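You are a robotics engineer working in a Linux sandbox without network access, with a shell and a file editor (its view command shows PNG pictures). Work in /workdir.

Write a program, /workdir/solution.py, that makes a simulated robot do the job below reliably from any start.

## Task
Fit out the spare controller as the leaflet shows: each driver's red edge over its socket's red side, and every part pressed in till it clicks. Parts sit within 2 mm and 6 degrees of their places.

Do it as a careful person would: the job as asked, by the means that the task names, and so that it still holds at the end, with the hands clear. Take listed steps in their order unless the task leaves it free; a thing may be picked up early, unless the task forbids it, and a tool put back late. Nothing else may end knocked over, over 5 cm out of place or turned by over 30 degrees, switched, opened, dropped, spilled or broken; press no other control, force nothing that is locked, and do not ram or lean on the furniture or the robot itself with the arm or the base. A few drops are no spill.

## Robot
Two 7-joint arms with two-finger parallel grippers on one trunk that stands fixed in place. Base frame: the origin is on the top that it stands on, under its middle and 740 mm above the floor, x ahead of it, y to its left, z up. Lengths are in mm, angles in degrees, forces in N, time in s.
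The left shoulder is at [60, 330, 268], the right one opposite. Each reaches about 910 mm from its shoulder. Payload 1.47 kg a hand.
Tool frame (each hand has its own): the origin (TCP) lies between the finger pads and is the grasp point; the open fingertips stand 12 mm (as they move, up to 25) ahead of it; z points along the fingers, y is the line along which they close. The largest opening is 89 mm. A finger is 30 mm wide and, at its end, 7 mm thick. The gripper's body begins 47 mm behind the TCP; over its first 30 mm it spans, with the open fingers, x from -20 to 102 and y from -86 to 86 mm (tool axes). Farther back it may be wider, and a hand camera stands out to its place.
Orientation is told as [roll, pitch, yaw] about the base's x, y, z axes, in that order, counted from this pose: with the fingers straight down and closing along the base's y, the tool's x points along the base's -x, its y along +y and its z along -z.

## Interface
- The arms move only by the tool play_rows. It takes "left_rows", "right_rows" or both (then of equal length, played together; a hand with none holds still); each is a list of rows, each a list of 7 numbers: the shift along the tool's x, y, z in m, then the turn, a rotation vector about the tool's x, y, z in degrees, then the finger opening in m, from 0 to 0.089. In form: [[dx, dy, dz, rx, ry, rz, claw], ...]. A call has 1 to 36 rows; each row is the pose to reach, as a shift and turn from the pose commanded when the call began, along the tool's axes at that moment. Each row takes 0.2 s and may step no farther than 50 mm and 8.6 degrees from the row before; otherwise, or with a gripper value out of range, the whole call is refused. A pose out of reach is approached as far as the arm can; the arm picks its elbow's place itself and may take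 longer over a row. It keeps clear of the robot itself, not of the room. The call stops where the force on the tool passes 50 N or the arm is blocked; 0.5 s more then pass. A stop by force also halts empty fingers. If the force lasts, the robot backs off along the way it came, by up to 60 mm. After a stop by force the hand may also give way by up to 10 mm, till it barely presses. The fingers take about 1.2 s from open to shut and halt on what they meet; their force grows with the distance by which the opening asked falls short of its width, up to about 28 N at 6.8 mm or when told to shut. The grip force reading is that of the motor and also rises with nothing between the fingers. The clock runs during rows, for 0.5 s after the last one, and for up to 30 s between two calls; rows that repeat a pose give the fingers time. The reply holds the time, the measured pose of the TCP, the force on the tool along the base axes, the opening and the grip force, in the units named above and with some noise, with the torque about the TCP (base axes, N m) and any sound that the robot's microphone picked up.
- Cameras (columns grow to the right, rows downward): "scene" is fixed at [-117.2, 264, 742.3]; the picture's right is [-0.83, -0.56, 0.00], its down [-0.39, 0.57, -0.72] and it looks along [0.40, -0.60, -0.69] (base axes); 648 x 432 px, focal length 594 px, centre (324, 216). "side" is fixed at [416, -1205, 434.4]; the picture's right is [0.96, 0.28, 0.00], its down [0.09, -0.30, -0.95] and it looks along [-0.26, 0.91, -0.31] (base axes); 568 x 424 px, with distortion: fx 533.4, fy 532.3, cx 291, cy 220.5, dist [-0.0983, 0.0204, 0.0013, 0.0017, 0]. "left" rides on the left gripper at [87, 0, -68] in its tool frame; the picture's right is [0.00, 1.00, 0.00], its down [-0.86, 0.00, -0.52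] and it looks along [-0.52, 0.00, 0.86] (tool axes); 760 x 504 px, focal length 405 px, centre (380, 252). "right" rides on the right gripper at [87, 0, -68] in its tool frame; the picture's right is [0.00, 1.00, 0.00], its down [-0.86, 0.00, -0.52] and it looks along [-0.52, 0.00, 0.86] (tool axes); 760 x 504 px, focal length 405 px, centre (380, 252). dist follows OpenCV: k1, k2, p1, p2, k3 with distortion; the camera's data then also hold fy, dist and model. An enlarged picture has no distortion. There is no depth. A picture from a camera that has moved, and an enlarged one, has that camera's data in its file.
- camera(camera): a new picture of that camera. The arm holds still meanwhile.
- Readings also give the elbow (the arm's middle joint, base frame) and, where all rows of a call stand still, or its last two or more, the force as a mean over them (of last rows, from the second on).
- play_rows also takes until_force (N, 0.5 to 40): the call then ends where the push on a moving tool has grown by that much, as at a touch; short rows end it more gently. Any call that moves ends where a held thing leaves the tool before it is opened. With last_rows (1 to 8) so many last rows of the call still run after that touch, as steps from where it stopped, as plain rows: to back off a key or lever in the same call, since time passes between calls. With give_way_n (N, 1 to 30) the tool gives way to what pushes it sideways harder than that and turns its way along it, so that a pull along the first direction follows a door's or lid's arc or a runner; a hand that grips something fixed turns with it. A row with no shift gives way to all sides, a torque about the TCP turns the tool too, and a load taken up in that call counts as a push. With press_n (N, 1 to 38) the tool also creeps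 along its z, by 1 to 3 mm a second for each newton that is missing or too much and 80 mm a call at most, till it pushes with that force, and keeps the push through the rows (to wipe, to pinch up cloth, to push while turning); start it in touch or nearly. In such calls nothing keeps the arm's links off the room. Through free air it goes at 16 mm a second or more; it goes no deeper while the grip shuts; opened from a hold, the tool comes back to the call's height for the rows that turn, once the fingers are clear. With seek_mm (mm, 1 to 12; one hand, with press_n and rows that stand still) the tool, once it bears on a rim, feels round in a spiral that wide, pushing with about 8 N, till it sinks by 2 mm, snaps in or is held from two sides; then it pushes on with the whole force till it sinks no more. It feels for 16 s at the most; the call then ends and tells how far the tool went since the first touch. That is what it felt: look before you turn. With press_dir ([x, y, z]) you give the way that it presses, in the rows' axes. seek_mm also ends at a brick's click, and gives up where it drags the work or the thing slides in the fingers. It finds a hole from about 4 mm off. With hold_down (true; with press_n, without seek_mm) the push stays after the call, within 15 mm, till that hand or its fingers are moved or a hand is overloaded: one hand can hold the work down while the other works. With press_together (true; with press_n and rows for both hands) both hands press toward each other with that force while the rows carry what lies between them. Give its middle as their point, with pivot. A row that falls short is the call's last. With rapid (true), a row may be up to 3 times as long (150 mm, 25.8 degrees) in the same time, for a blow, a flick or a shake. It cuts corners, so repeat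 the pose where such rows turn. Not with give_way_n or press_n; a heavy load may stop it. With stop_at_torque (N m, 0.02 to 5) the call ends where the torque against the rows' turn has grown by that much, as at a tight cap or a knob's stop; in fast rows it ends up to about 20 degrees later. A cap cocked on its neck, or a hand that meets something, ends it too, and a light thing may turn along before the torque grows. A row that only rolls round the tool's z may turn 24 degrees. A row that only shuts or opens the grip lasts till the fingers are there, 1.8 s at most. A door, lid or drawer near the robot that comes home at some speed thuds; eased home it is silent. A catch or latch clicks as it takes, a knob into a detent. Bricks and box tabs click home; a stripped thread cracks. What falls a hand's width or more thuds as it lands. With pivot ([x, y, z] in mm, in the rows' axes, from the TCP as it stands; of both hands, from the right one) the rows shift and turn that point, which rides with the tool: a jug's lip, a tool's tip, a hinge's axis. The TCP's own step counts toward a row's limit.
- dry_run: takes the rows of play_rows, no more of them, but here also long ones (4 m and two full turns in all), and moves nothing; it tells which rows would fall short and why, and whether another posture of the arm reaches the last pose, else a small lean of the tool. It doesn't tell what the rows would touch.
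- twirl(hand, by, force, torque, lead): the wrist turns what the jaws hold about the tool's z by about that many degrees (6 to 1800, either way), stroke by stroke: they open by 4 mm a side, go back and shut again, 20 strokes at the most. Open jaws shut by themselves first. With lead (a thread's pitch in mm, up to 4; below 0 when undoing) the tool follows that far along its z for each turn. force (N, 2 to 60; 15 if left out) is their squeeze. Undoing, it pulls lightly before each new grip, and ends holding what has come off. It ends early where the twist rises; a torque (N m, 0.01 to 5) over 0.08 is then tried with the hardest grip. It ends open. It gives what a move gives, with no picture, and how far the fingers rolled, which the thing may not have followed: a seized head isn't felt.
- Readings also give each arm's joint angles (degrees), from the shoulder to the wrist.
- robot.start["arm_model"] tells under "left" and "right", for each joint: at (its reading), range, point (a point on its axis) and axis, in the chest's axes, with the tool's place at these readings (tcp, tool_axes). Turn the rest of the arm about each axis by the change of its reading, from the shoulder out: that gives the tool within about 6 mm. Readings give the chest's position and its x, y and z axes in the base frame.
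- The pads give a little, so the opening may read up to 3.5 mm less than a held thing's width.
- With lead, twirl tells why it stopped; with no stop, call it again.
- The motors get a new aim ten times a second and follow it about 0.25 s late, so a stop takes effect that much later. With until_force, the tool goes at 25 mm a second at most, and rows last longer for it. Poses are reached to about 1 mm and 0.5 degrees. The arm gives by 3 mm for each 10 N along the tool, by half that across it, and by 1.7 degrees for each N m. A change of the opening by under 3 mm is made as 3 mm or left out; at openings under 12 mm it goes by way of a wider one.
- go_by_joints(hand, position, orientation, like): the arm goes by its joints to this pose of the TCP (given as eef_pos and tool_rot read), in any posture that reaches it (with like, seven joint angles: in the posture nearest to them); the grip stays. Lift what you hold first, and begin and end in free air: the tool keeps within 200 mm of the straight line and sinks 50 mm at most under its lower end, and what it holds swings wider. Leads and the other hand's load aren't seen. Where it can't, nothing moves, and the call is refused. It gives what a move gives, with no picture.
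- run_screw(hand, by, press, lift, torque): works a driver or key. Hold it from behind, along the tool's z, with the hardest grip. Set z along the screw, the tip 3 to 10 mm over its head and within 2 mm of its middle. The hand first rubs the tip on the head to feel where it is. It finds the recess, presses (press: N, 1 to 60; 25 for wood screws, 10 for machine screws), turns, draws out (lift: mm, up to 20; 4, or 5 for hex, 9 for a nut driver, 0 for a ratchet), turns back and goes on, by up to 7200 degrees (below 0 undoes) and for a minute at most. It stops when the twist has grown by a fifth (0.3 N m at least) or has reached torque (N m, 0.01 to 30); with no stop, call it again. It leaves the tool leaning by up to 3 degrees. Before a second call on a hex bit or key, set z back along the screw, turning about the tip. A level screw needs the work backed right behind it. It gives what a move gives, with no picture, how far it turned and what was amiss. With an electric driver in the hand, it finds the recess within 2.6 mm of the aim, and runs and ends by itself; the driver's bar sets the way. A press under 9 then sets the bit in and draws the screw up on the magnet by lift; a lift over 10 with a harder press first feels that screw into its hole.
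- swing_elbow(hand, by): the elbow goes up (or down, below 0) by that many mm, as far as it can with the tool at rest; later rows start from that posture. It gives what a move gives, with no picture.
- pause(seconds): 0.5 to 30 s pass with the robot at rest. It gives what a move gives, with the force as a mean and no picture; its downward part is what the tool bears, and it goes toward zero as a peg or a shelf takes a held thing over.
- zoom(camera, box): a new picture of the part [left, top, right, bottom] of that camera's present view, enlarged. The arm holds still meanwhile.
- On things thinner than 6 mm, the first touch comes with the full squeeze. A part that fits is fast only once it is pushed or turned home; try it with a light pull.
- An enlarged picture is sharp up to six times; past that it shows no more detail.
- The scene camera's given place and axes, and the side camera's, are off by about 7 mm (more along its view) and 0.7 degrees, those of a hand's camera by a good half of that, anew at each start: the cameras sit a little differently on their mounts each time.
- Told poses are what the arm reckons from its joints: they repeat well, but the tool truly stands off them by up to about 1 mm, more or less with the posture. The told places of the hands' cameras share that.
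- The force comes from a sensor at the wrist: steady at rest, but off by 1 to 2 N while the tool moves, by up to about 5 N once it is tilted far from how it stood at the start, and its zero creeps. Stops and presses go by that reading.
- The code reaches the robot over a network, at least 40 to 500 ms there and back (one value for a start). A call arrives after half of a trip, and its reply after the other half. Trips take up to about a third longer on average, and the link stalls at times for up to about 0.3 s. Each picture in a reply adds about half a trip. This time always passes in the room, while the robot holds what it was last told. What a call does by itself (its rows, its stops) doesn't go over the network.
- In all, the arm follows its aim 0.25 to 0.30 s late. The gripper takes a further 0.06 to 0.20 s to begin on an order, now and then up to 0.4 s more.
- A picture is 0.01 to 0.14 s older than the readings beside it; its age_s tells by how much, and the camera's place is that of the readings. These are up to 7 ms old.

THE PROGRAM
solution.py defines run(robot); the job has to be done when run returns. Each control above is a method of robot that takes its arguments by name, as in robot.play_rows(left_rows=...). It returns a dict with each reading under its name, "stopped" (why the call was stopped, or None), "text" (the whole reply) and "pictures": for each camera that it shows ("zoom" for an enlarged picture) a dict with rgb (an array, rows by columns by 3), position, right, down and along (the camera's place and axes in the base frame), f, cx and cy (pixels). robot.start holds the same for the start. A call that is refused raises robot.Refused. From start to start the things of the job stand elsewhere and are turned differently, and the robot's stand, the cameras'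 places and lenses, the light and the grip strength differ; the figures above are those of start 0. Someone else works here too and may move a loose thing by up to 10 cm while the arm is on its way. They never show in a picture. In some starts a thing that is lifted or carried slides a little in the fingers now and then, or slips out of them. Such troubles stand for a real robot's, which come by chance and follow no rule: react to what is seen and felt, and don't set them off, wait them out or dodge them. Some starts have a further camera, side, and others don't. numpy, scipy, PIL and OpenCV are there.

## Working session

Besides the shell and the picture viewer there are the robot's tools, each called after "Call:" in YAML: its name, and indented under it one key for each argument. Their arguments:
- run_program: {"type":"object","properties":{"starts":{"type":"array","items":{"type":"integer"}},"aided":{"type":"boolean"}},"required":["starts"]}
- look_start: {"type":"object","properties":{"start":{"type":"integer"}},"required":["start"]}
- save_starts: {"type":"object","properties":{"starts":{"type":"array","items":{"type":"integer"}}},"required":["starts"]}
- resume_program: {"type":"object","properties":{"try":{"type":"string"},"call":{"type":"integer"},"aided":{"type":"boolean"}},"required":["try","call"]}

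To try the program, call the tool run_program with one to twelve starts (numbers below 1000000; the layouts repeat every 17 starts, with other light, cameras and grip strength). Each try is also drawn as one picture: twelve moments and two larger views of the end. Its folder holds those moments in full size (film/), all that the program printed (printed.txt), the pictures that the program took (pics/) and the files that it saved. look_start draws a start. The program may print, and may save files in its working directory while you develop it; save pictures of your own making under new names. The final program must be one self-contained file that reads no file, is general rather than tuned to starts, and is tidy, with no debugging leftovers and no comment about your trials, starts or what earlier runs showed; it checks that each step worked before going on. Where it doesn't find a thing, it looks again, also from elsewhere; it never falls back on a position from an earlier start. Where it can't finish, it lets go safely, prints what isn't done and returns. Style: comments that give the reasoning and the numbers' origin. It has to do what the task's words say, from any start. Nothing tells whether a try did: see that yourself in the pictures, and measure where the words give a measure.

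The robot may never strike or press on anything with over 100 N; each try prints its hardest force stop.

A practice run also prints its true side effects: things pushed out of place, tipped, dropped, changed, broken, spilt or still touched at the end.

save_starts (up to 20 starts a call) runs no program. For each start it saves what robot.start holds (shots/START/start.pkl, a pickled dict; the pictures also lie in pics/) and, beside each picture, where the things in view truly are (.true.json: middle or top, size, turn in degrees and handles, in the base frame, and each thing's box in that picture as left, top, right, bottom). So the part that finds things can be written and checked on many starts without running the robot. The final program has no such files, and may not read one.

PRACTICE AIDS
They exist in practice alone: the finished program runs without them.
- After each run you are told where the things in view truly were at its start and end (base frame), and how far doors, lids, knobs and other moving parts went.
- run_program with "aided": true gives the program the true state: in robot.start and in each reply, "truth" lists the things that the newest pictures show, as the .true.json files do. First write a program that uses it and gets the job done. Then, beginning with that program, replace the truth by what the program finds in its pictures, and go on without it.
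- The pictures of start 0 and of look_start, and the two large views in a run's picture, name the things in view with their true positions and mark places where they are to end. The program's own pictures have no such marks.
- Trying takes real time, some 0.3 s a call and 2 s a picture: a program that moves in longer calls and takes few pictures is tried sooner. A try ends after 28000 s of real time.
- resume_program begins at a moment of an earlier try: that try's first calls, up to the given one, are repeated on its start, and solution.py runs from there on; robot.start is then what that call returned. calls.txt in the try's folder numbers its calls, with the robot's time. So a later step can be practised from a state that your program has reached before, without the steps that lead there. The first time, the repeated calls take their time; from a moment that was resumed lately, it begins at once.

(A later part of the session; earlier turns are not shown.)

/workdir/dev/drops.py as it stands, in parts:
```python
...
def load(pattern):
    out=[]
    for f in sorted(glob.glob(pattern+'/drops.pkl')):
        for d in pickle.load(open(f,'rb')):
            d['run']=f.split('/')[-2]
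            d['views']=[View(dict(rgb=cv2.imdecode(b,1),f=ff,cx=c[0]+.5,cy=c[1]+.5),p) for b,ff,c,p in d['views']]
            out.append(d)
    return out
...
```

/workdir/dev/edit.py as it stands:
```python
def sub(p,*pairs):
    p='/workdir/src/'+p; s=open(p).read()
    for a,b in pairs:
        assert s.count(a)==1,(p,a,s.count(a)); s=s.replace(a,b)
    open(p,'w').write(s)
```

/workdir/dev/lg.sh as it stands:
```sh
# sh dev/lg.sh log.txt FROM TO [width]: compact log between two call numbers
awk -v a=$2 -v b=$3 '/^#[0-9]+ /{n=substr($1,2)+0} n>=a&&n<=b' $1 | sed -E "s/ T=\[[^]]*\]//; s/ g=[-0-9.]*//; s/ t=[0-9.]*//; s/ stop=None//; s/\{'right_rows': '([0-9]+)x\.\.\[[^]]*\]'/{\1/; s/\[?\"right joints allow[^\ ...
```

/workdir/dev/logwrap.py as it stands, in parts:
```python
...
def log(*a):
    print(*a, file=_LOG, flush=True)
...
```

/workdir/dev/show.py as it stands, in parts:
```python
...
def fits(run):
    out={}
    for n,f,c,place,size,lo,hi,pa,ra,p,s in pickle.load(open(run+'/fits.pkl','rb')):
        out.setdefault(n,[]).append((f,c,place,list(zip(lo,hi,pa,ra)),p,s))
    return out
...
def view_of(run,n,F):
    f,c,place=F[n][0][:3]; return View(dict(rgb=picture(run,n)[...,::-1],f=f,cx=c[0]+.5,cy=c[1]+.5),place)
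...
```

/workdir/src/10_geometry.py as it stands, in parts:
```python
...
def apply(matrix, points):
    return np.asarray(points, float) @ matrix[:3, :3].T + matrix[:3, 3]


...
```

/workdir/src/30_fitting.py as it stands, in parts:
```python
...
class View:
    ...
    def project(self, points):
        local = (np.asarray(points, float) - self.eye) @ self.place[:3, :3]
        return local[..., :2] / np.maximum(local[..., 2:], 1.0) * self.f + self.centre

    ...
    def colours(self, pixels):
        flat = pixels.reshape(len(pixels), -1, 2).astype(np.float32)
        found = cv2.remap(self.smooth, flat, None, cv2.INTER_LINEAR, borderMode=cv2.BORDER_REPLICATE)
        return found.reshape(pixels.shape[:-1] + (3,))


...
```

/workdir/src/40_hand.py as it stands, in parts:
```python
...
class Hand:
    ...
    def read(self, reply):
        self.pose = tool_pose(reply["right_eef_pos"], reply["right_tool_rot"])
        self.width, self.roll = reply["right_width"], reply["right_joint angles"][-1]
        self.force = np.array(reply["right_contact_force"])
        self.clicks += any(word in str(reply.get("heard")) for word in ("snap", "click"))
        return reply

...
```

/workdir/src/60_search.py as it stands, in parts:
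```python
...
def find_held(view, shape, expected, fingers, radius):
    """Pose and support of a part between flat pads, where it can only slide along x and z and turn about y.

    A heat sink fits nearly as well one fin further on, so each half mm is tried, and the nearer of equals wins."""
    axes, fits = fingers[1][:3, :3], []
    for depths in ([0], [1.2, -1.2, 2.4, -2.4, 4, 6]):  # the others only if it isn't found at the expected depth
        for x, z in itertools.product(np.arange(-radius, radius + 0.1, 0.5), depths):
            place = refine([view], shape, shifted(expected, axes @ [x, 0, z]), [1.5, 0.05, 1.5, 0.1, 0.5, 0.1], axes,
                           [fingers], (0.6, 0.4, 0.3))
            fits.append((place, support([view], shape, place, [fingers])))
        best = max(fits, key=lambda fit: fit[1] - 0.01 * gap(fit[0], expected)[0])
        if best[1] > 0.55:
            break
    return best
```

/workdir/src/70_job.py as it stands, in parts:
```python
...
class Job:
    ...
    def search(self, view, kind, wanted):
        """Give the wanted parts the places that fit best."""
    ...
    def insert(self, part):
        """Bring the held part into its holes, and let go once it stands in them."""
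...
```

Call:
run_program:
  starts: [57,59,60,61,62,63,64,66,67,68,69,70]

```text
start 57: the program ran to its end; ended at 453 s after 372 calls; force stops 0; side effects: none; picture: runs/042_start57/film.png
truly, at the start (base frame, mm): blue stepper driver middle [284.0, -258.0, 16.0], turned -91.0 degrees; blue stepper driver middle [337.0, -209.0, 16.0], turned -91.0 degrees; blue stepper driver middle [388.0, -260.0, 16.0], turned -91.0 degrees; gold stepper driver middle [336.0, -259.0, 16.0], turned -91.0 degrees; gold stepper driver middle [285.0, -208.0, 16.0], turned -91.0 degrees; red fuse middle [207.0, -599.0, 15.0], turned -91.0 degrees; blue fuse middle [115.0, -597.0, 15.0], turned -91.0 degrees; yellow fuse middle [161.0, -598.0, 15.0], turned -91.0 degrees; bed relay middle [253.0, -601.0, 22.0], turned -91.0 degrees; fan bridge middle [366.0, -442.0, 22.0], turned -121.0 degrees; carriage leaflet middle [549.0, 88.0, 133.0], turned -90.0 degrees; antistatic mat middle [336.0, -234.0, 2.0], turned -91.0 degrees; thumb nut middle [266.0, 60.0, 41.0], turned -90.0 degrees; carriage wheel middle [230.0, -112.0, 17.0], turned -90.0 degrees; carriage wheel middle [266.0, 60.0, 19.0], turned -90.0 degrees; wheel stand middle [230.0, -112.0, 9.0], turned -90.0 degrees
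truly, at the end (base frame, mm): blue stepper driver middle [277.0, -405.0, 26.0], turned -90.0 degrees; blue stepper driver middle [277.0, -347.0, 26.0], turned -90.0 degrees; blue stepper driver middle [277.0, -376.0, 26.0], turned -90.0 degrees; gold stepper driver middle [277.0, -463.0, 26.0], turned -90.0 degrees; gold stepper driver middle [277.0, -434.0, 26.0], turned -90.0 degrees; red fuse middle [221.0, -343.0, 24.0], turned -90.0 degrees; blue fuse middle [221.0, -381.0, 24.0], turned -90.0 degrees; yellow fuse middle [221.0, -419.0, 24.0], turned -90.0 degrees; bed relay middle [221.0, -459.0, 30.0], turned -90.0 degrees; fan bridge middle [277.0, -405.0, 36.0], turned -90.0 degrees; antistatic mat middle [336.0, -234.0, 2.0], turned -91.0 degrees; carriage wheel middle [230.0, -112.0, 17.0], turned -90.0 degrees; thumb nut middle [266.0, 116.0, 41.0], turned -90.0 degrees; wheel stand middle [230.0, -112.0, 9.0], turned -90.0 degrees; carriage leaflet middle [549.0, 88.0, 133.0], turned -90.0 degrees; front plate middle [236.0, 88.0, 38.0], turned -90.0 degrees
All ten parts are pressed home.

start 59: the program ran to its end; ended at 614 s after 431 calls; force stops 0; side effects: none; picture: runs/042_start59/film.png
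truly, at the start (base frame, mm): blue stepper driver middle [139.0, -252.0, 16.0], turned -98.0 degrees; blue stepper driver middle [197.0, -209.0, 16.0], turned -98.0 degrees; blue stepper driver middle [242.0, -266.0, 16.0], turned -98.0 degrees; gold stepper driver middle [190.0, -259.0, 16.0], turned -98.0 degrees; gold stepper driver middle [146.0, -202.0, 16.0], turned -98.0 degrees; red fuse middle [182.0, -569.0, 15.0], turned -80.0 degrees; blue fuse middle [92.0, -585.0, 15.0], turned -80.0 degrees; yellow fuse middle [137.0, -577.0, 15.0], turned -80.0 degrees; bed relay middle [228.0, -561.0, 22.0], turned -80.0 degrees; fan bridge middle [383.0, -342.0, 22.0], turned -117.0 degrees; carriage leaflet middle [549.0, 88.0, 133.0], turned -90.0 degrees; thumb nut middle [266.0, 60.0, 41.0], turned -90.0 degrees; fuse stand middle [160.0, -573.0, 7.0], turned -80.0 degrees; carriage wheel middle [266.0, 60.0, 19.0], turned -90.0 degrees; thumb nut middle [266.0, 116.0, 41.0], turned -90.0 degrees; front plate middle [236.0, 88.0, 38.0], turned -90.0 degrees
truly, at the end (base frame, mm): blue stepper driver middle [277.0, -376.0, 26.0], turned -90.0 degrees; blue stepper driver middle [277.0, -347.0, 26.0], turned -90.0 degrees; blue stepper driver middle [277.0, -405.0, 26.0], turned -90.0 degrees; gold stepper driver middle [277.0, -463.0, 26.0], turned -90.0 degrees; gold stepper driver middle [277.0, -434.0, 26.0], turned -90.0 degrees; red fuse middle [221.0, -343.0, 24.0], turned -90.0 degrees; blue fuse middle [221.0, -381.0, 24.0], turned -90.0 degrees; yellow fuse middle [221.0, -419.0, 24.0], turned -90.0 degrees; bed relay middle [221.0, -459.0, 30.0], turned -90.0 degrees; fan bridge middle [277.0, -405.0, 36.0], turned -90.0 degrees; antistatic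 mat middle [194.0, -234.0, 2.0], turned -98.0 degrees; carriage wheel middle [230.0, -112.0, 17.0], turned -90.0 degrees; thumb nut middle [266.0, 116.0, 41.0], turned -90.0 degrees; wheel stand middle [230.0, -112.0, 9.0], turned -90.0 degrees; controller leaflet middle [582.0, -381.0, 133.0], turned -90.0 degrees; carriage leaflet middle [549.0, 88.0, 133.0], turned -90.0 degrees
blue driver in socket Z: it is no longer where it was seen
All ten parts are pressed home.

start 60: the program ran to its end; ended at 572 s after 408 calls; force stops 0; side effects: none; picture: runs/042_start60/film.png
truly, at the start (base frame, mm): blue stepper driver middle [254.0, -244.0, 16.0], turned -85.0 degrees; blue stepper driver middle [302.0, -189.0, 16.0], turned -85.0 degrees; blue stepper driver middle [358.0, -235.0, 16.0], turned -85.0 degrees; gold stepper driver middle [306.0, -239.0, 16.0], turned -85.0 degrees; gold stepper driver middle [250.0, -194.0, 16.0], turned -85.0 degrees; red fuse middle [341.0, -579.0, 15.0], turned -64.0 degrees; blue fuse middle [258.0, -619.0, 15.0], turned -64.0 degrees; yellow fuse middle [299.0, -599.0, 15.0], turned -64.0 degrees; bed relay middle [382.0, -559.0, 22.0], turned -64.0 degrees; fan bridge middle [372.0, -414.0, 22.0], turned -79.0 degrees; carriage leaflet middle [549.0, 88.0, 133.0], turned -90.0 degrees; thumb nut middle [266.0, 60.0, 41.0], turned -90.0 degrees; carriage wheel middle [266.0, 60.0, 19.0], turned -90.0 degrees; thumb nut middle [266.0, 116.0, 41.0], turned -90.0 degrees; front plate middle [236.0, 88.0, 38.0], turned -90.0 degrees; carriage wheel middle [230.0, -112.0, 17.0], turned -90.0 degrees
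truly, at the end (base frame, mm): blue stepper driver middle [277.0, -405.0, 26.0], turned -90.0 degrees; blue stepper driver middle [277.0, -347.0, 26.0], turned -89.0 degrees; blue stepper driver middle [277.0, -376.0, 26.0], turned -90.0 degrees; gold stepper driver middle [277.0, -463.0, 26.0], turned -90.0 degrees; gold stepper driver middle [277.0, -434.0, 26.0], turned -90.0 degrees; red fuse middle [221.0, -343.0, 24.0], turned -90.0 degrees; blue fuse middle [221.0, -381.0, 24.0], turned -90.0 degrees; yellow fuse middle [221.0, -419.0, 24.0], turned -90.0 degrees; bed relay middle [221.0, -459.0, 30.0], turned -90.0 degrees; fan bridge middle [277.0, -405.0, 36.0], turned -90.0 degrees; antistatic mat middle [304.0, -214.0, 2.0], turned -85.0 degrees; carriage wheel middle [230.0, -112.0, 17.0], turned -90.0 degrees; controller leaflet middle [565.0, -356.0, 133.0], turned -84.0 degrees; thumb nut middle [266.0, 116.0, 41.0], turned -90.0 degrees; wheel stand middle [230.0, -112.0, 9.0], turned -90.0 degrees; carriage leaflet middle [549.0, 88.0, 133.0], turned -90.0 degrees
All ten parts are pressed home.

start 61: the program ran to its end; ended at 600 s after 472 calls; force stops 0; side effects: none; picture: runs/042_start61/film.png
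truly, at the start (base frame, mm): blue stepper driver middle [148.0, -250.0, 16.0], turned -87.0 degrees; blue stepper driver middle [197.0, -198.0, 16.0], turned -87.0 degrees; blue stepper driver middle [252.0, -245.0, 16.0], turned -87.0 degrees; gold stepper driver middle [200.0, -248.0, 16.0], turned -87.0 degrees; gold stepper driver middle [145.0, -200.0, 16.0], turned -87.0 degrees; red fuse middle [249.0, -606.0, 15.0], turned -64.0 degrees; blue fuse middle [166.0, -646.0, 15.0], turned -64.0 degrees; yellow fuse middle [207.0, -626.0, 15.0], turned -64.0 degrees; bed relay middle [290.0, -586.0, 22.0], turned -64.0 degrees; fan bridge middle [312.0, -438.0, 22.0], turned -108.0 degrees; carriage leaflet middle [549.0, 88.0, 133.0], turned -90.0 degrees; thumb nut middle [266.0, 60.0, 41.0], turned -90.0 degrees; carriage wheel middle [266.0, 60.0, 19.0], turned -90.0 degrees; thumb nut middle [266.0, 116.0, 41.0], turned -90.0 degrees; front plate middle [236.0, 88.0, 38.0], turned -90.0 degrees; thumb nut middle [205.0, 88.0, 41.0], turned -90.0 degrees
truly, at the end (base frame, mm): blue stepper driver middle [277.0, -405.0, 26.0], turned -90.0 degrees; blue stepper driver middle [277.0, -376.0, 26.0], turned -90.0 degrees; blue stepper driver middle [277.0, -347.0, 26.0], turned -90.0 degrees; gold stepper driver middle [277.0, -434.0, 26.0], turned -90.0 degrees; gold stepper driver middle [277.0, -463.0, 26.0], turned -90.0 degrees; red fuse middle [221.0, -343.0, 24.0], turned -90.0 degrees; blue fuse middle [221.0, -381.0, 24.0], turned -90.0 degrees; yellow fuse middle [221.0, -419.0, 24.0], turned -90.0 degrees; bed relay middle [221.0, -459.0, 30.0], turned -90.0 degrees; fan bridge middle [277.0, -405.0, 36.0], turned -90.0 degrees; antistatic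 mat middle [198.0, -223.0, 2.0], turned -87.0 degrees; carriage wheel middle [230.0, -112.0, 17.0], turned -90.0 degrees; controller leaflet middle [533.0, -469.0, 133.0], turned -85.0 degrees; thumb nut middle [266.0, 116.0, 41.0], turned -90.0 degrees; wheel stand middle [230.0, -112.0, 9.0], turned -90.0 degrees; carriage leaflet middle [549.0, 88.0, 133.0], turned -90.0 degrees
All ten parts are pressed home.

start 62: the program ran to its end; ended at 518 s after 394 calls; force stops 0; side effects: none; picture: runs/042_start62/film.png
truly, at the start (base frame, mm): blue stepper driver middle [237.0, -239.0, 16.0], turned -103.0 degrees; blue stepper driver middle [299.0, -202.0, 16.0], turned -103.0 degrees; blue stepper driver middle [338.0, -262.0, 16.0], turned -103.0 degrees; gold stepper driver middle [287.0, -251.0, 16.0], turned -103.0 degrees; gold stepper driver middle [248.0, -190.0, 16.0], turned -103.0 degrees; red fuse middle [343.0, -569.0, 15.0], turned -73.0 degrees; blue fuse middle [255.0, -596.0, 15.0], turned -73.0 degrees; yellow fuse middle [299.0, -582.0, 15.0], turned -73.0 degrees; bed relay middle [387.0, -555.0, 22.0], turned -73.0 degrees; fan bridge middle [353.0, -401.0, 22.0], turned -94.0 degrees; carriage leaflet middle [549.0, 88.0, 133.0], turned -90.0 degrees; thumb nut middle [266.0, 60.0, 41.0], turned -90.0 degrees; carriage wheel middle [230.0, -112.0, 17.0], turned -90.0 degrees; antistatic mat middle [293.0, -226.0, 2.0], turned -103.0 degrees; carriage wheel middle [266.0, 60.0, 19.0], turned -90.0 degrees; wheel stand middle [230.0, -112.0, 9.0], turned -90.0 degrees
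truly, at the end (base frame, mm): blue stepper driver middle [277.0, -405.0, 26.0], turned -90.0 degrees; blue stepper driver middle [277.0, -347.0, 26.0], turned -90.0 degrees; blue stepper driver middle [277.0, -376.0, 26.0], turned -90.0 degrees; gold stepper driver middle [277.0, -463.0, 26.0], turned -90.0 degrees; gold stepper driver middle [277.0, -434.0, 26.0], turned -90.0 degrees; red fuse middle [221.0, -343.0, 24.0], turned -90.0 degrees; blue fuse middle [221.0, -381.0, 24.0], turned -90.0 degrees; yellow fuse middle [221.0, -419.0, 24.0], turned -90.0 degrees; bed relay middle [221.0, -459.0, 30.0], turned -90.0 degrees; fan bridge middle [277.0, -405.0, 36.0], turned -90.0 degrees; antistatic mat middle [293.0, -226.0, 2.0], turned -103.0 degrees; carriage wheel middle [230.0, -112.0, 17.0], turned -90.0 degrees; thumb nut middle [266.0, 116.0, 41.0], turned -90.0 degrees; wheel stand middle [230.0, -112.0, 9.0], turned -90.0 degrees; controller leaflet middle [556.0, -475.0, 133.0], turned -96.0 degrees; carriage leaflet middle [549.0, 88.0, 133.0], turned -90.0 degrees
All ten parts are pressed home.

start 63: the program ran to its end; ended at 651 s after 443 calls; force stops 0; side effects: none; picture: runs/042_start63/film.png
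truly, at the start (base frame, mm): blue stepper driver middle [182.0, -256.0, 16.0], turned -77.0 degrees; blue stepper driver middle [222.0, -196.0, 16.0], turned -77.0 degrees; blue stepper driver middle [284.0, -233.0, 16.0], turned -77.0 degrees; gold stepper driver middle [233.0, -244.0, 16.0], turned -77.0 degrees; gold stepper driver middle [171.0, -207.0, 16.0], turned -77.0 degrees; red fuse middle [262.0, -615.0, 15.0], turned -81.0 degrees; blue fuse middle [171.0, -630.0, 15.0], turned -81.0 degrees; yellow fuse middle [216.0, -623.0, 15.0], turned -81.0 degrees; bed relay middle [307.0, -608.0, 22.0], turned -81.0 degrees; fan bridge middle [361.0, -401.0, 22.0], turned -77.0 degrees; carriage leaflet middle [549.0, 88.0, 133.0], turned -90.0 degrees; thumb nut middle [266.0, 60.0, 41.0], turned -90.0 degrees; carriage wheel middle [266.0, 60.0, 19.0], turned -90.0 degrees; thumb nut middle [266.0, 116.0, 41.0], turned -90.0 degrees; front plate middle [236.0, 88.0, 38.0], turned -90.0 degrees; carriage wheel middle [230.0, -112.0, 17.0], turned -90.0 degrees
truly, at the end (base frame, mm): blue stepper driver middle [277.0, -405.0, 26.0], turned -90.0 degrees; blue stepper driver middle [277.0, -376.0, 26.0], turned -90.0 degrees; blue stepper driver middle [277.0, -347.0, 26.0], turned -90.0 degrees; gold stepper driver middle [277.0, -434.0, 26.0], turned -90.0 degrees; gold stepper driver middle [277.0, -463.0, 26.0], turned -90.0 degrees; red fuse middle [221.0, -343.0, 24.0], turned -90.0 degrees; blue fuse middle [221.0, -381.0, 24.0], turned -90.0 degrees; yellow fuse middle [221.0, -419.0, 24.0], turned -90.0 degrees; bed relay middle [221.0, -459.0, 30.0], turned -90.0 degrees; fan bridge middle [277.0, -405.0, 36.0], turned -90.0 degrees; antistatic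 mat middle [227.0, -220.0, 2.0], turned -77.0 degrees; carriage wheel middle [230.0, -112.0, 17.0], turned -90.0 degrees; controller leaflet middle [572.0, -354.0, 133.0], turned -85.0 degrees; thumb nut middle [266.0, 116.0, 41.0], turned -90.0 degrees; wheel stand middle [230.0, -112.0, 9.0], turned -90.0 degrees; carriage leaflet middle [549.0, 88.0, 133.0], turned -90.0 degrees
All ten parts are pressed home.

start 64: the program ran to its end; ended at 603 s after 403 calls; force stops 0; side effects: none; picture: runs/042_start64/film.png
truly, at the start (base frame, mm): blue stepper driver middle [266.0, -244.0, 16.0], turned -98.0 degrees; blue stepper driver middle [325.0, -202.0, 16.0], turned -98.0 degrees; blue stepper driver middle [369.0, -259.0, 16.0], turned -98.0 degrees; gold stepper driver middle [318.0, -251.0, 16.0], turned -98.0 degrees; gold stepper driver middle [273.0, -194.0, 16.0], turned -98.0 degrees; red fuse middle [280.0, -589.0, 15.0], turned -109.0 degrees; blue fuse middle [193.0, -559.0, 15.0], turned -109.0 degrees; yellow fuse middle [236.0, -574.0, 15.0], turned -109.0 degrees; bed relay middle [323.0, -604.0, 22.0], turned -109.0 degrees; fan bridge middle [377.0, -396.0, 22.0], turned -77.0 degrees; carriage leaflet middle [549.0, 88.0, 133.0], turned -90.0 degrees; thumb nut middle [266.0, 60.0, 41.0], turned -90.0 degrees; carriage wheel middle [230.0, -112.0, 17.0], turned -90.0 degrees; carriage wheel middle [266.0, 60.0, 19.0], turned -90.0 degrees; thumb nut middle [266.0, 116.0, 41.0], turned -90.0 degrees; front plate middle [236.0, 88.0, 38.0], turned -90.0 degrees
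truly, at the end (base frame, mm): blue stepper driver middle [277.0, -405.0, 26.0], turned -90.0 degrees; blue stepper driver middle [277.0, -347.0, 26.0], turned -90.0 degrees; blue stepper driver middle [277.0, -376.0, 26.0], turned -90.0 degrees; gold stepper driver middle [277.0, -463.0, 26.0], turned -90.0 degrees; gold stepper driver middle [277.0, -434.0, 26.0], turned -90.0 degrees; red fuse middle [221.0, -343.0, 24.0], turned -90.0 degrees; blue fuse middle [221.0, -381.0, 24.0], turned -90.0 degrees; yellow fuse middle [221.0, -419.0, 24.0], turned -90.0 degrees; bed relay middle [221.0, -459.0, 30.0], turned -90.0 degrees; fan bridge middle [277.0, -405.0, 36.0], turned -90.0 degrees; antistatic mat middle [321.0, -227.0, 2.0], turned -98.0 degrees; carriage wheel middle [230.0, -112.0, 17.0], turned -90.0 degrees; controller leaflet middle [557.0, -403.0, 133.0], turned -85.0 degrees; wheel stand middle [230.0, -112.0, 9.0], turned -90.0 degrees; thumb nut middle [266.0, 116.0, 41.0], turned -90.0 degrees; carriage leaflet middle [549.0, 88.0, 133.0], turned -90.0 degrees
All ten parts are pressed home.

start 66: the program ran to its end; ended at 448 s after 372 calls; force stops 0; side effects: none; picture: runs/042_start66/film.png
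truly, at the start (base frame, mm): blue stepper driver middle [177.0, -263.0, 16.0], turned -97.0 degrees; blue stepper driver middle [235.0, -219.0, 16.0], turned -97.0 degrees; blue stepper driver middle [280.0, -275.0, 16.0], turned -97.0 degrees; gold stepper driver middle [229.0, -269.0, 16.0], turned -97.0 degrees; gold stepper driver middle [183.0, -213.0, 16.0], turned -97.0 degrees; red fuse middle [203.0, -611.0, 15.0], turned -98.0 degrees; blue fuse middle [112.0, -598.0, 15.0], turned -98.0 degrees; yellow fuse middle [157.0, -605.0, 15.0], turned -98.0 degrees; bed relay middle [248.0, -618.0, 22.0], turned -98.0 degrees; fan bridge middle [347.0, -493.0, 22.0], turned -107.0 degrees; carriage leaflet middle [549.0, 88.0, 133.0], turned -90.0 degrees; thumb nut middle [266.0, 60.0, 41.0], turned -90.0 degrees; thumb nut middle [266.0, 116.0, 41.0], turned -90.0 degrees; carriage wheel middle [266.0, 60.0, 19.0], turned -90.0 degrees; front plate middle [236.0, 88.0, 38.0], turned -90.0 degrees; fuse stand middle [180.0, -608.0, 7.0], turned -98.0 degrees
truly, at the end (base frame, mm): blue stepper driver middle [277.0, -405.0, 26.0], turned -90.0 degrees; blue stepper driver middle [277.0, -347.0, 26.0], turned -90.0 degrees; blue stepper driver middle [277.0, -376.0, 26.0], turned -90.0 degrees; gold stepper driver middle [277.0, -463.0, 26.0], turned -90.0 degrees; gold stepper driver middle [277.0, -434.0, 26.0], turned -90.0 degrees; red fuse middle [221.0, -343.0, 24.0], turned -90.0 degrees; blue fuse middle [221.0, -381.0, 24.0], turned -90.0 degrees; yellow fuse middle [221.0, -419.0, 24.0], turned -90.0 degrees; bed relay middle [221.0, -459.0, 30.0], turned -90.0 degrees; fan bridge middle [277.0, -405.0, 36.0], turned -90.0 degrees; antistatic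 mat middle [232.0, -244.0, 2.0], turned -97.0 degrees; carriage wheel middle [230.0, -112.0, 17.0], turned -90.0 degrees; controller leaflet middle [531.0, -477.0, 133.0], turned -97.0 degrees; thumb nut middle [266.0, 116.0, 41.0], turned -90.0 degrees; wheel stand middle [230.0, -112.0, 9.0], turned -90.0 degrees; carriage leaflet middle [549.0, 88.0, 133.0], turned -90.0 degrees
All ten parts are pressed home.

start 67: the program ran to its end; ended at 521 s after 434 calls; force stops 0; side effects: none; picture: runs/042_start67/film.png
truly, at the start (base frame, mm): blue stepper driver middle [138.0, -142.0, 16.0], turned -100.0 degrees; blue stepper driver middle [198.0, -102.0, 16.0], turned -100.0 degrees; blue stepper driver middle [241.0, -160.0, 16.0], turned -100.0 degrees; gold stepper driver middle [189.0, -151.0, 16.0], turned -100.0 degrees; gold stepper driver middle [147.0, -93.0, 16.0], turned -100.0 degrees; red fuse middle [313.0, -466.0, 15.0], turned -70.0 degrees; blue fuse middle [226.0, -497.0, 15.0], turned -70.0 degrees; yellow fuse middle [270.0, -481.0, 15.0], turned -70.0 degrees; bed relay middle [356.0, -450.0, 22.0], turned -70.0 degrees; fan bridge middle [358.0, -294.0, 22.0], turned -79.0 degrees; carriage wheel middle [230.0, -12.0, 17.0], turned -90.0 degrees; wheel stand middle [230.0, -12.0, 9.0], turned -90.0 degrees; thumb nut middle [266.0, 160.0, 41.0], turned -90.0 degrees; controller leaflet middle [561.0, -298.0, 133.0], turned -85.0 degrees; antistatic mat middle [194.0, -127.0, 2.0], turned -100.0 degrees; carriage leaflet middle [549.0, 188.0, 133.0], turned -90.0 degrees
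truly, at the end (base frame, mm): blue stepper driver middle [277.0, -305.0, 26.0], turned -90.0 degrees; blue stepper driver middle [277.0, -247.0, 26.0], turned -90.0 degrees; blue stepper driver middle [277.0, -276.0, 26.0], turned -90.0 degrees; gold stepper driver middle [277.0, -334.0, 26.0], turned -90.0 degrees; gold stepper driver middle [277.0, -363.0, 26.0], turned -90.0 degrees; red fuse middle [221.0, -243.0, 24.0], turned -90.0 degrees; blue fuse middle [221.0, -281.0, 24.0], turned -90.0 degrees; yellow fuse middle [221.0, -319.0, 24.0], turned -90.0 degrees; bed relay middle [221.0, -359.0, 30.0], turned -90.0 degrees; fan bridge middle [277.0, -305.0, 36.0], turned -90.0 degrees; thumb nut middle [266.0, 216.0, 41.0], turned -90.0 degrees; fuse stand middle [291.0, -473.0, 7.0], turned -70.0 degrees; carriage leaflet middle [549.0, 188.0, 133.0], turned -90.0 degrees; thumb nut middle [266.0, 160.0, 41.0], turned -90.0 degrees; front plate middle [236.0, 188.0, 38.0], turned -90.0 degrees; thumb nut middle [205.0, 188.0, 41.0], turned -90.0 degrees
All ten parts are pressed home.

start 68: the program ran to its end; ended at 660 s after 423 calls; force stops 0; side effects: none; picture: runs/042_start68/film.png
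truly, at the start (base frame, mm): blue stepper driver middle [137.0, -131.0, 16.0], turned -90.0 degrees; blue stepper driver middle [188.0, -81.0, 16.0], turned -90.0 degrees; blue stepper driver middle [241.0, -130.0, 16.0], turned -90.0 degrees; gold stepper driver middle [189.0, -131.0, 16.0], turned -90.0 degrees; gold stepper driver middle [136.0, -81.0, 16.0], turned -90.0 degrees; red fuse middle [282.0, -473.0, 15.0], turned -108.0 degrees; blue fuse middle [195.0, -444.0, 15.0], turned -108.0 degrees; yellow fuse middle [239.0, -458.0, 15.0], turned -108.0 degrees; bed relay middle [326.0, -487.0, 22.0], turned -108.0 degrees; fan bridge middle [391.0, -396.0, 22.0], turned -91.0 degrees; carriage leaflet middle [549.0, 188.0, 133.0], turned -90.0 degrees; carriage wheel middle [230.0, -12.0, 17.0], turned -90.0 degrees; wheel stand middle [230.0, -12.0, 9.0], turned -90.0 degrees; controller leaflet middle [576.0, -372.0, 133.0], turned -92.0 degrees; antistatic mat middle [188.0, -106.0, 2.0], turned -90.0 degrees; thumb nut middle [266.0, 160.0, 41.0], turned -90.0 degrees
truly, at the end (base frame, mm): blue stepper driver middle [277.0, -305.0, 26.0], turned -90.0 degrees; blue stepper driver middle [277.0, -276.0, 26.0], turned -90.0 degrees; blue stepper driver middle [277.0, -247.0, 26.0], turned -90.0 degrees; gold stepper driver middle [277.0, -334.0, 26.0], turned -90.0 degrees; gold stepper driver middle [277.0, -363.0, 26.0], turned -90.0 degrees; red fuse middle [221.0, -243.0, 24.0], turned 90.0 degrees; blue fuse middle [221.0, -281.0, 24.0], turned -90.0 degrees; yellow fuse middle [221.0, -319.0, 24.0], turned -90.0 degrees; bed relay middle [221.0, -359.0, 30.0], turned -90.0 degrees; fan bridge middle [277.0, -305.0, 36.0], turned -90.0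 degrees; fuse stand middle [260.0, -466.0, 7.0], turned -108.0 degrees; thumb nut middle [266.0, 216.0, 41.0], turned -90.0 degrees; carriage leaflet middle [549.0, 188.0, 133.0], turned -90.0 degrees; thumb nut middle [266.0, 160.0, 41.0], turned -90.0 degrees; front plate middle [236.0, 188.0, 38.0], turned -90.0 degrees; thumb nut middle [205.0, 188.0, 41.0], turned -90.0 degrees
red fuse in the 10 A holder: it slipped out of the fingers
All ten parts are pressed home.

start 69: the program ran to its end; ended at 485 s after 422 calls; force stops 0; side effects: none; picture: runs/042_start69/film.png
truly, at the start (base frame, mm): blue stepper driver middle [232.0, -239.0, 16.0], turned -86.0 degrees; blue stepper driver middle [281.0, -186.0, 16.0], turned -86.0 degrees; blue stepper driver middle [336.0, -232.0, 16.0], turned -86.0 degrees; gold stepper driver middle [284.0, -236.0, 16.0], turned -86.0 degrees; gold stepper driver middle [229.0, -190.0, 16.0], turned -86.0 degrees; red fuse middle [375.0, -568.0, 15.0], turned -73.0 degrees; blue fuse middle [287.0, -595.0, 15.0], turned -73.0 degrees; yellow fuse middle [331.0, -582.0, 15.0], turned -73.0 degrees; bed relay middle [419.0, -555.0, 22.0], turned -73.0 degrees; fan bridge middle [377.0, -378.0, 22.0], turned -60.0 degrees; carriage leaflet middle [549.0, 88.0, 133.0], turned -90.0 degrees; thumb nut middle [266.0, 60.0, 41.0], turned -90.0 degrees; carriage wheel middle [230.0, -112.0, 17.0], turned -90.0 degrees; carriage wheel middle [266.0, 60.0, 19.0], turned -90.0 degrees; thumb nut middle [266.0, 116.0, 41.0], turned -90.0 degrees; front plate middle [236.0, 88.0, 38.0], turned -90.0 degrees
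truly, at the end (base frame, mm): blue stepper driver middle [277.0, -405.0, 26.0], turned -90.0 degrees; blue stepper driver middle [277.0, -347.0, 26.0], turned -90.0 degrees; blue stepper driver middle [277.0, -376.0, 26.0], turned -90.0 degrees; gold stepper driver middle [277.0, -463.0, 26.0], turned -90.0 degrees; gold stepper driver middle [277.0, -434.0, 26.0], turned -90.0 degrees; red fuse middle [221.0, -343.0, 24.0], turned -90.0 degrees; blue fuse middle [221.0, -381.0, 24.0], turned -90.0 degrees; yellow fuse middle [221.0, -419.0, 24.0], turned -90.0 degrees; bed relay middle [221.0, -459.0, 30.0], turned -90.0 degrees; fan bridge middle [277.0, -405.0, 36.0], turned -90.0 degrees; antistatic mat middle [282.0, -211.0, 2.0], turned -86.0 degrees; carriage wheel middle [230.0, -112.0, 17.0], turned -90.0 degrees; thumb nut middle [266.0, 116.0, 41.0], turned -90.0 degrees; wheel stand middle [230.0, -112.0, 9.0], turned -90.0 degrees; controller leaflet middle [588.0, -387.0, 133.0], turned -95.0 degrees; carriage leaflet middle [549.0, 88.0, 133.0], turned -90.0 degrees
All ten parts are pressed home.

start 70: the program ran to its end; ended at 461 s after 370 calls; force stops 0; side effects: none; picture: runs/042_start70/film.png
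truly, at the start (base frame, mm): blue stepper driver middle [180.0, -239.0, 16.0], turned -96.0 degrees; blue stepper driver middle [238.0, -195.0, 16.0], turned -96.0 degrees; blue stepper driver middle [284.0, -251.0, 16.0], turned -96.0 degrees; gold stepper driver middle [232.0, -245.0, 16.0], turned -96.0 degrees; gold stepper driver middle [186.0, -190.0, 16.0], turned -96.0 degrees; red fuse middle [303.0, -584.0, 15.0], turned -113.0 degrees; blue fuse middle [219.0, -548.0, 15.0], turned -113.0 degrees; yellow fuse middle [261.0, -566.0, 15.0], turned -113.0 degrees; bed relay middle [346.0, -602.0, 22.0], turned -113.0 degrees; fan bridge middle [369.0, -406.0, 22.0], turned -87.0 degrees; carriage leaflet middle [549.0, 88.0, 133.0], turned -90.0 degrees; thumb nut middle [266.0, 60.0, 41.0], turned -90.0 degrees; carriage wheel middle [266.0, 60.0, 19.0], turned -90.0 degrees; thumb nut middle [266.0, 116.0, 41.0], turned -90.0 degrees; carriage wheel middle [230.0, -112.0, 17.0], turned -90.0 degrees; front plate middle [236.0, 88.0, 38.0], turned -90.0 degrees
truly, at the end (base frame, mm): blue stepper driver middle [277.0, -405.0, 26.0], turned -90.0 degrees; blue stepper driver middle [277.0, -376.0, 26.0], turned -90.0 degrees; blue stepper driver middle [277.0, -347.0, 26.0], turned -90.0 degrees; gold stepper driver middle [277.0, -434.0, 26.0], turned -90.0 degrees; gold stepper driver middle [277.0, -463.0, 26.0], turned -90.0 degrees; red fuse middle [221.0, -343.0, 24.0], turned -90.0 degrees; blue fuse middle [221.0, -381.0, 24.0], turned -90.0 degrees; yellow fuse middle [221.0, -419.0, 24.0], turned -90.0 degrees; bed relay middle [221.0, -459.0, 30.0], turned -90.0 degrees; fan bridge middle [277.0, -405.0, 36.0], turned -90.0 degrees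; antistatic mat middle [235.0, -220.0, 2.0], turned -96.0 degrees; controller leaflet middle [538.0, -379.0, 133.0], turned -82.0 degrees; carriage wheel middle [230.0, -112.0, 17.0], turned -90.0 degrees; thumb nut middle [266.0, 116.0, 41.0], turned -90.0 degrees; wheel stand middle [230.0, -112.0, 9.0], turned -90.0 degrees; fuse stand middle [282.0, -575.0, 7.0], turned -113.0 degrees
All ten parts are pressed home.
```

```bash
cd /workdir; cp -r src old/src_ctx9b; python3 dev/sum.py runs/042_* | sed -E 's/( J)+/ J/g; s/ All ten.*//' | cut -c1-520
```

```text
== 042_start57
|blue X#1 S *15 e0.35 s0.05 |blue Y#54 *21 e-0.1 s0.04 |blue Z#83 s0.66 e0.95 s0.97 P *22 s-0.0 |gold E1#126 *18 e-0.0 s0.06 |gold E2#155 *12 e0.35 s0.06 |red 10 A#183 *11 e0.3 s0.11 |blue 15 A#213 *14 e-0.2 s-0.0 |yellow 20 A#246 *12 e-0.0 s-0.0 |relay#277 s3.00 e3.22 s3.10 P *17 s-0.6 |bridge#325 s0.70 e0.5 s0.97 P *26 s-0.1
== 042_start59
|blue X#1 S *21 e0.13 s0.11 |blue Y#57 s0.87 e0.96 s1.11 P *29 s-0.0 |blue Z#105 ![fit it is no longer where it was seen #109] S s0.80 e0.97 s0.99 P *29 s-0.0 |gold E1#169 *13 e0.14 s0.05 |gold E2#197 *15 e0.04 s0.10 |red 10 A#225 s2.66 e2.66 s2.87 P *21 s-0.0 |blue 15 A#272 *11 e0.1 s-0.0 |yellow 20 A#304 *14 e-0.3 s0.24 |relay#336 s3.04 e3.52 s3.11 P *18 s-0.4 |bridge#382 s0.96 e0.53 s1.27 P *30 s-0.0
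== 042_start60
|blue X#1 S *14 e-0.1 s0.09 |blue Y#54 s0.74 e1.06 s1.00 P *30 s-0.0 |blue Z#98 *20 e0.25 s0.03 |gold E1#127 *18 e0.15 s0.04 |gold E2#156 s0.75 e0.93 s1.01 P *26 s-0.0 |red 10 A#201 J *12 e0.22 s0.17 |blue 15 A#240 s2.82 e2.83 s2.85 P *16 s-0.4 |yellow 20 A#287 *10 e0.19 s0.06 |relay#317 s3.32 e3.48 s3.41 P *18 s-0.4 |bridge#363 s0.59 e0.27 s1.08 P *24 s-0.0
== 042_start61
|blue X#1 S down *21 e-0.0 s0.08 |blue Y#71 s0.84 e1.11 s1.05 P *28 s0.04 |blue Z#115 s0.80 e0.91 s1.09 P *25 s0.02 |gold E1#159 s0.79 e1.1 s1.04 P *26 s0.02 |gold E2#204 s0.82 e1.04 s1.13 P *25 s0.02 |red 10 A#249 J *12 e-0.0 s-0.0 |blue 15 A#289 *11 e0.14 s-0.0 |yellow 20 A#321 s3.32 e3.15 s3.33 P *17 s0.12 |relay#369 s3.10 e3.94 s3.07 P *20 s-0.5 |bridge#425 s0.75 e0.48 s1.13 P *31 s-0.0
== 042_start62
|blue X#1 S *20 e0.15 s0.05 |blue Y#55 s0.70 e0.94 s0.98 P *23 s0.03 |blue Z#98 *22 e-0.2 s0.01 |gold E1#128 s0.84 e1.08 s0.97 P *27 s-0.0 |gold E2#172 s0.73 e0.87 s0.97 P *26 s-0.0 |red 10 A#217 *14 e-0. s0.07 |blue 15 A#249 *13 e-0.1 s0.09 |yellow 20 A#282 *13 e-0.1 s0.01 |relay#314 *17 e-0.3 s-0.1 |bridge#348 s0.63 e0.37 s1.02 P *23 s-0.1
== 042_start63
|blue X#1 S *11 e0.15 s0.05 |blue Y#53 s0.75 e1.01 s0.95 P *22 s-0.0 |blue Z#96 s0.58 e1. s0.96 P *28 s-0.0 |gold E1#140 s0.69 e1.06 s1.00 P *26 s-0.0 |gold E2#184 s0.79 e1.08 s1.05 P *31 s-0.0 |red 10 A#229 *17 e0.1 s-0.0 |blue 15 A#262 *14 e-0.0 s-0.0 |yellow 20 A#296 s2.97 e3.08 s3.08 P *17 s-0.1 |relay#344 s3.67 e3.91 s3.63 P *22 s-0.6 |bridge#396 s0.79 e0.23 s1.09 P *23 s-0.1
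== 042_start64
|blue X#1 S s0.71 e0.87 s0.96 P *20 s-0.0 |blue Y#68 *11 e0.05 s0.06 |blue Z#95 s0.76 e1.08 s0.98 P *25 s0.00 |gold E1#138 *15 e-0.2 s0.06 |gold E2#167 s0.78 e1.04 s1.01 P *26 s-0.0 |red 10 A#211 *15 e-0.2 s-0.3 |blue 15 A#243 s2.55 e2.75 s2.51 P *19 s0.09 |yellow 20 A#290 *12 e-0. s0.01 |relay#321 s3.66 e3.99 s3.77 P *23 s-0.6 |bridge#372 *18 e-0.5 s-0.0
== 042_start66
|blue X#1 S s0.86 e0.86 s0.94 P *29 s-0.0 |blue Y#73 *14 e0.05 s0.07 |blue Z#101 *19 e0.25 s0.03 |gold E1#130 *18 e0.05 s0.02 |gold E2#159 *12 e0.05 s0.07 |red 10 A#187 *14 e-0.1 s0.03 |blue 15 A#221 *11 e0.5 s0.31 |yellow 20 A#250 *9 e0.1 s-0.1 |relay#279 s3.31 e3.6 s3.32 P *17 s-0.5 |bridge#326 s0.79 e0.52 s0.99 P *30 s-0.1
== 042_start67
|blue X#1 S s0.78 e1.09 s0.99 P *28 s-0.0 |blue Y#70 s0.78 e0.98 s1.06 P *27 s-0.0 |blue Z#114 s0.75 e1.07 s0.86 P *28 s-0.0 |gold E1#158 *18 e0.05 s0.02 |gold E2#187 *18 e-0.0 s0.01 |red 10 A#217 s2.73 e2.71 s2.69 P *16 s0.05 |blue 15 A#262 *17 e0. s0.03 |yellow 20 A#295 *12 e0.3 s0.03 |relay#325 ![insert it met something other than its socket #342] s3.73 e4.14 s3.55 P *24 s-0.5 |bridge#384 s0.87 e0.56 s0.95 P *24 s-0.0
== 042_start68
|blue X#1 S *14 e0.05 s0.05 |blue Y#54 *18 e2.85 s0.04 |blue Z#85 s0.80 e1.04 s1.09 P *27 s-0.0 |gold E1#129 *12 e0.15 s-0.0 |gold E2#157 *12 e0.27 s0.01 |red 10 A#186 ![insert it slipped out of the fingers #196] ![fit it slipped out of the fingers #196] L(-1°,0.00) HUNT#208 L(87°,0.82) FETCH#222 down L(87°,0.82) TURN_UP#246 J *14 e-0.1 s0.08 |blue 15 A#281 *11 e-0.3 s0.03 |yellow 20 A#312 *13 e-0.0 s0.01 |relay#344 s3.47 e3.72 s3.51 P *18 s-0.4 |bridge#392 *16 e-0.7 s-0.0
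== 042_start69
|blue X#1 S s0.77 e1.08 s0.99 P *26 s0.00 |blue Y#68 s0.71 e0.82 s1.07 P *24 s0.01 |blue Z#111 s0.70 e0.91 s1.06 P *24 s-0.0 |gold E1#154 *13 e0.25 s0.05 |gold E2#182 s0.73 e1.02 s1.06 P *22 s0.01 |red 10 A#225 *16 e-0. s-0.2 |blue 15 A#259 *16 e-0.2 s0.06 |yellow 20 A#293 *13 e-0.1 s0.05 |relay#324 s4.11 e4.19 s4.16 P *22 s-0.6 |bridge#375 s0.93 e0.47 s1.01 P *28 s-0.1
== 042_start70
|blue X#1 S s0.76 e0.99 s1.02 P *20 s0.01 |blue Y#68 *22 e-0.1 s0.09 |blue Z#98 *18 e-0.0 s0.05 |gold E1#127 s0.72 e0.97 s1.20 P *21 s0.00 |gold E2#170 *15 e0.05 s0.08 |red 10 A#198 *9 e0.2 s0.03 |blue 15 A#227 *11 e-0.3 s0.02 |yellow 20 A#256 *13 e0.3 s-0.3 |relay#288 s3.70 e4.03 s3.88 P *22 s-0.6 |bridge#339 *18 e-0.3 s-0.0
```

```bash
cd /workdir && sh dev/lg.sh runs/042_start67/log.txt 327 356 130 | grep -v " dry " | sed -E 's/ q=.*//' | grep -v "^>>" | head -60
```

```text
#328 {7} p=[350.9, -452.2, 81.5] r=[0.0, -0.3, -160.3] F=[0.1, 0.2, 0.0] w=36.0
#329 zoom right
 locate pic329 n=1 r=9 -> [ 356.39 -450.48 12.64][ 0. -0.01 19.63] s=0.97 d=[ 0.46 -0.43 -0.06] cpu=0.1
#330 {1} p=[350.6, -451.8, 76.3] r=[0.1, -0.3, -160.3] F=[0.3, 0.0, 0.0] w=36.0
#331 {6, 'until_force': 5} p=[351.1, -452.7, 48.2] r=[0.1, -0.3, -160.3] F=[0.0, 0.1, 0.0] w=36.0
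#332 {1} p=[351.1, -452.6, 48.0] r=[0.1, -0.3, -160.3] F=[0.2, 0.2, 0.1] w=22.0
#333 {5} p=[351.0, -452.2, 60.6] r=[0.1, -0.3, -160.3] F=[0.3, 0.2, -0.1] w=22.0
<< take None held [ 5.88 0. 35.33][180. 0. 0.]
<< pick None 
#335 {13} p=[214.3, -359.4, 76.2] r=[-0.2, -0.3, -180.0] F=[0.6, 1.3, 1.7] w=22.0
#336 zoom right
 heldfit pic336 s=0.50 d=[ 3.75 0.01 -5.94]
 locate pic336 n=112 r=4 -> [ 276.96 -305.53 19.74][-0.06 0.25 -0.22] s=0.86 d=[ 0.32 -0.04 -0.28] cpu=0.1
<< measure View off [ 2.9 0.06 13.99][ 0.26 -0.2 0.22]
<< hover None 
#337 {1} p=[213.5, -357.8, 75.8] r=[0.2, 0.0, 180.0] F=[2.9, -2.2, 2.4] w=22.0
#338 {11, 'until_force': 3} p=[212.1, -357.5, 76.1] r=[-0.1, -0.3, -179.9] F=[0.8, -0.2, 1.5] w=22.0
#339 {2} p=[212.1, -357.5, 76.1] r=[-0.1, -0.3, -180.0] F=[0.6, -0.3, 1.1] w=22.0
#340 {2} p=[212.2, -357.5, 76.1] r=[-0.1, -0.4, -180.0] F=[0.1, 0.3, 3.5] w=22.0
#341 {2} p=[212.2, -357.5, 76.1] r=[0.0, -0.4, -180.0] F=[-0.8, 0.2, 6.7] w=22.0
#342 zoom right
 heldfit pic342 s=0.45 d=[0.57 0. 0.85]
 locate pic342 n=112 r=4 -> [ 276.75 -305.55 19.83][-0.08 0.27 -0.18] s=0.89 d=[-0.21 -0.02 0.09] cpu=0.1
<< measure View off [ 1.46 1.86 14.6 ][ 0.07 -0.09 0.18]
<< TROUBLE feel it met something other than its socket
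<< TROUBLE insert it met something other than its socket
#343 {6} p=[211.0, -357.4, 101.5] r=[-0.1, -0.4, -180.0] F=[0.4, 0.2, -0.2] w=22.0
#345 {3} p=[209.5, -359.4, 80.9] r=[-0.1, -0.4, -180.0] F=[0.4, 0.3, 0.0] w=22.0
#346 zoom right
 heldfit pic346 s=0.90 d=[-4.51 -0.01 -7.25]
 locate pic346 n=112 r=4 -> [ 276.76 -305.35 19.77][-0.08 0.31 -0.17] s=0.88 d=[ 0.01 0.2 -0.06] cpu=0.1
<< measure View off [-5.78 -0.17 12.14][ 0.18 -0.08 0.16]
<< hover None 
#347 {1} p=[214.7, -356.5, 80.8] r=[-0.1, -0.4, -180.0] F=[0.3, 0.0, -0.1] w=22.0
#348 {10, 'until_force': 3} p=[214.7, -356.7, 76.1] r=[-0.1, -0.4, -180.0] F=[0.2, 0.4, 0.7] w=22.0
#349 {2} p=[214.7, -356.6, 76.1] r=[-0.1, -0.4, -180.0] F=[-0.4, 0.8, 3.6] w=22.0
#350 zoom right
 heldfit pic350 s=0.92 d=[-0.11 -0.02 -0.16]
 locate pic350 n=112 r=4 -> [ 276.82 -305.5 19.8 ][-0.08 0.31 -0.17] s=0.87 d=[ 0.06 -0.15 0.03] cpu=0.1
<< measure View off [-0.74 2.77 7.18][ 0.17 -0.16 0.15]
<< feel None off [-0.65 2.77 7.3 ][ 0.17 -0.16 0.15]
#351 {1} p=[214.6, -356.4, 78.9] r=[-0.1, -0.4, -180.0] F=[0.4, 0.4, -0.1] w=22.0
#352 {1} p=[214.7, -358.6, 79.0] r=[-0.1, -0.4, -180.0] F=[0.3, 0.3, -0.1] w=22.0
#353 {9, 'until_force': 5} p=[215.2, -359.1, 75.3] r=[-0.1, -0.3, -180.0] F=[0.9, 0.1, 0.1] w=22.0
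#354 {2} p=[215.2, -359.1, 75.3] r=[-0.1, -0.4, -180.0] F=[-0.1, 0.2, 3.4] w=22.0
#355 {2} p=[215.3, -359.1, 75.0] r=[-0.1, -0.4, -180.0] F=[-0.4, 0.4, 5.9] w=22.0
#356 {2} p=[215.5, -359.3, 74.6] r=[-0.1, -0.4, -180.0] F=[-0.9, 0.5, 7.9] w=22.0
```

```bash
cd /workdir && python3 - <<'EOF'
exec(open('/workdir/dev/edit.py').read())
sub('60_search.py',('''    for depths in ([0], [1.2, -1.2, 2.4, -2.4, 4, 6]):  # the others only if it isn't found at the expected depth
''','''    for depths in ([0], [1.2, -1.2, 2.4, -2.4, 4, 6], range(8, 17, 2)):  # farther out only if it isn't found nearer
'''))
EOF
cat > /tmp/c4.py <<'EOF'
import sys; sys.path.insert(0,'/workdir/dev')
from show import *
import re
seen={}
for run in sorted(glob.glob('/workdir/runs/03[1678]_*')+glob.glob('/workdir/runs/042_*')):
    k=int(run.split('start')[1])%17
    m=re.search(r'locate pic(\d+) n=112 r=12.* s=0\.[6-9]',open(run+'/log.txt').read())
    if not m or run.endswith('038_start57'): continue
    F=fits(run); n=int(m[1]); v=view_of(run,n,F); b=F[n][0][4]; out=''
    for y in np.arange(-2,3)*29:
        r=[]
        for s in (1,-1):
            c=v.colours(v.project(apply(b,[[x,y+s*8.6,0] for x in range(-8,9,4)]))).mean(0); r.append((c[0]-c[1])/c.sum())
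        out+='+' if r[0]>r[1]+.15 else '-' if r[1]>r[0]+.15 else '?'
    seen.setdefault(k,[]).append(out)
print(sorted(seen.items()))
import json
ims=[]
for n in range(17):
    T=json.load(open(f'/workdir/shots/{n}/pics/000_scene.true.json')); T=T if isinstance(T,list) else T.get('things',T)
    t=[t for t in T if t['name']=='controller leaflet']
    im=cv2.imread(f'/workdir/shots/{n}/pics/000_scene.png')
    if not t: print(n,'none'); continue
    l,tp,r,b=[int(v) for v in next(v for k,v in t[0].items() if 'box' in k)]
    ims.append(cv2.resize(im[max(tp,0):b,max(l,0):r],(250,300)))
while len(ims)%6: ims.append(ims[0]*0)
cv2.imwrite('/tmp/s.png',np.vstack([np.hstack(ims[i:i+6]) for i in range(0,len(ims),6)]))
EOF
python3 /tmp/c4.py
```

```text
[]
0 none
3 none
4 none
5 none
6 none
7 none
8 none
9 none
10 none
11 none
12 none
13 none
15 none
```

View /tmp/s.png

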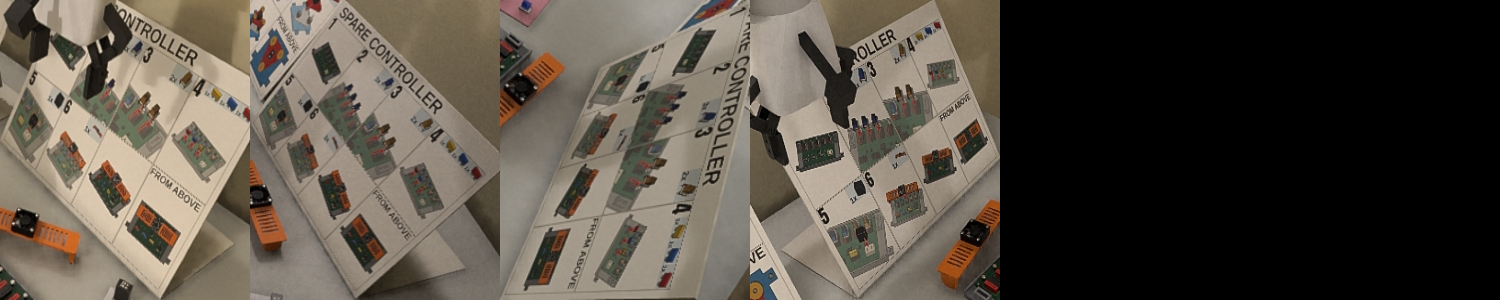

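```bash
cd /workdir && ls runs/042_start57/film | head -20; sed -i 's/n=112 r=12/n=112 g=5 r=12/' /tmp/c4.py && python3 - <<'EOF'
s=open('/tmp/c4.py').read(); s=s[:s.index('import json')]
s+='''
ims=[];done=set()
for run in sorted(glob.glob('/workdir/runs/03[1678]_*')+glob.glob('/workdir/runs/042_*'))[::-1]:
    k=int(run.split('start')[1])%17
    if k in done: continue
    done.add(k); f=sorted(glob.glob(run+'/film/*.png'))[11]
    im=cv2.resize(cv2.imread(f),(400,267),interpolation=cv2.INTER_AREA); cv2.putText(im,str(k),(5,22),0,.8,(0,255,255),2); ims.append(im)
while len(ims)%5: ims.append(ims[0]*0)
cv2.imwrite('/tmp/s.png',np.vstack([np.hstack(ims[i:i+5]) for i in range(0,len(ims),5)]))
'''
open('/tmp/c4.py','w').write(s)
EOF
python3 /tmp/c4.py
```

```text
00_0s.png
01_35s.png
02_60s.png
03_81s.png
04_103s.png
05_130s.png
06_156s.png
07_194s.png
08_242s.png
09_302s.png
10_377s.png
11_453s.png
[(0, ['+++++', '+++++']), (1, ['+++++', '+++++', '+++++']), (2, ['+++++', '+++++', '+++++', '+++++']), (3, ['?++++', '?++++']), (4, ['+++++', '+++++', '+++++']), (5, ['+++++', '+++++', '+++++']), (6, ['+++++', '+++++', '+++++']), (7, ['+++++', '+++++', '+++++']), (8, ['+++++', '+++++']), (9, ['+++++', '+++++', '+++++']), (10, ['?++++', '?++++', '?++++']), (11, ['+++++', '+++++']), (12, ['+++++', '+++++']), (13, ['+++++', '+++++']), (14, ['+++++', '+++++']), (15, ['+++++', '+++++']), (16, ['+++++', '+++++'])]
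```

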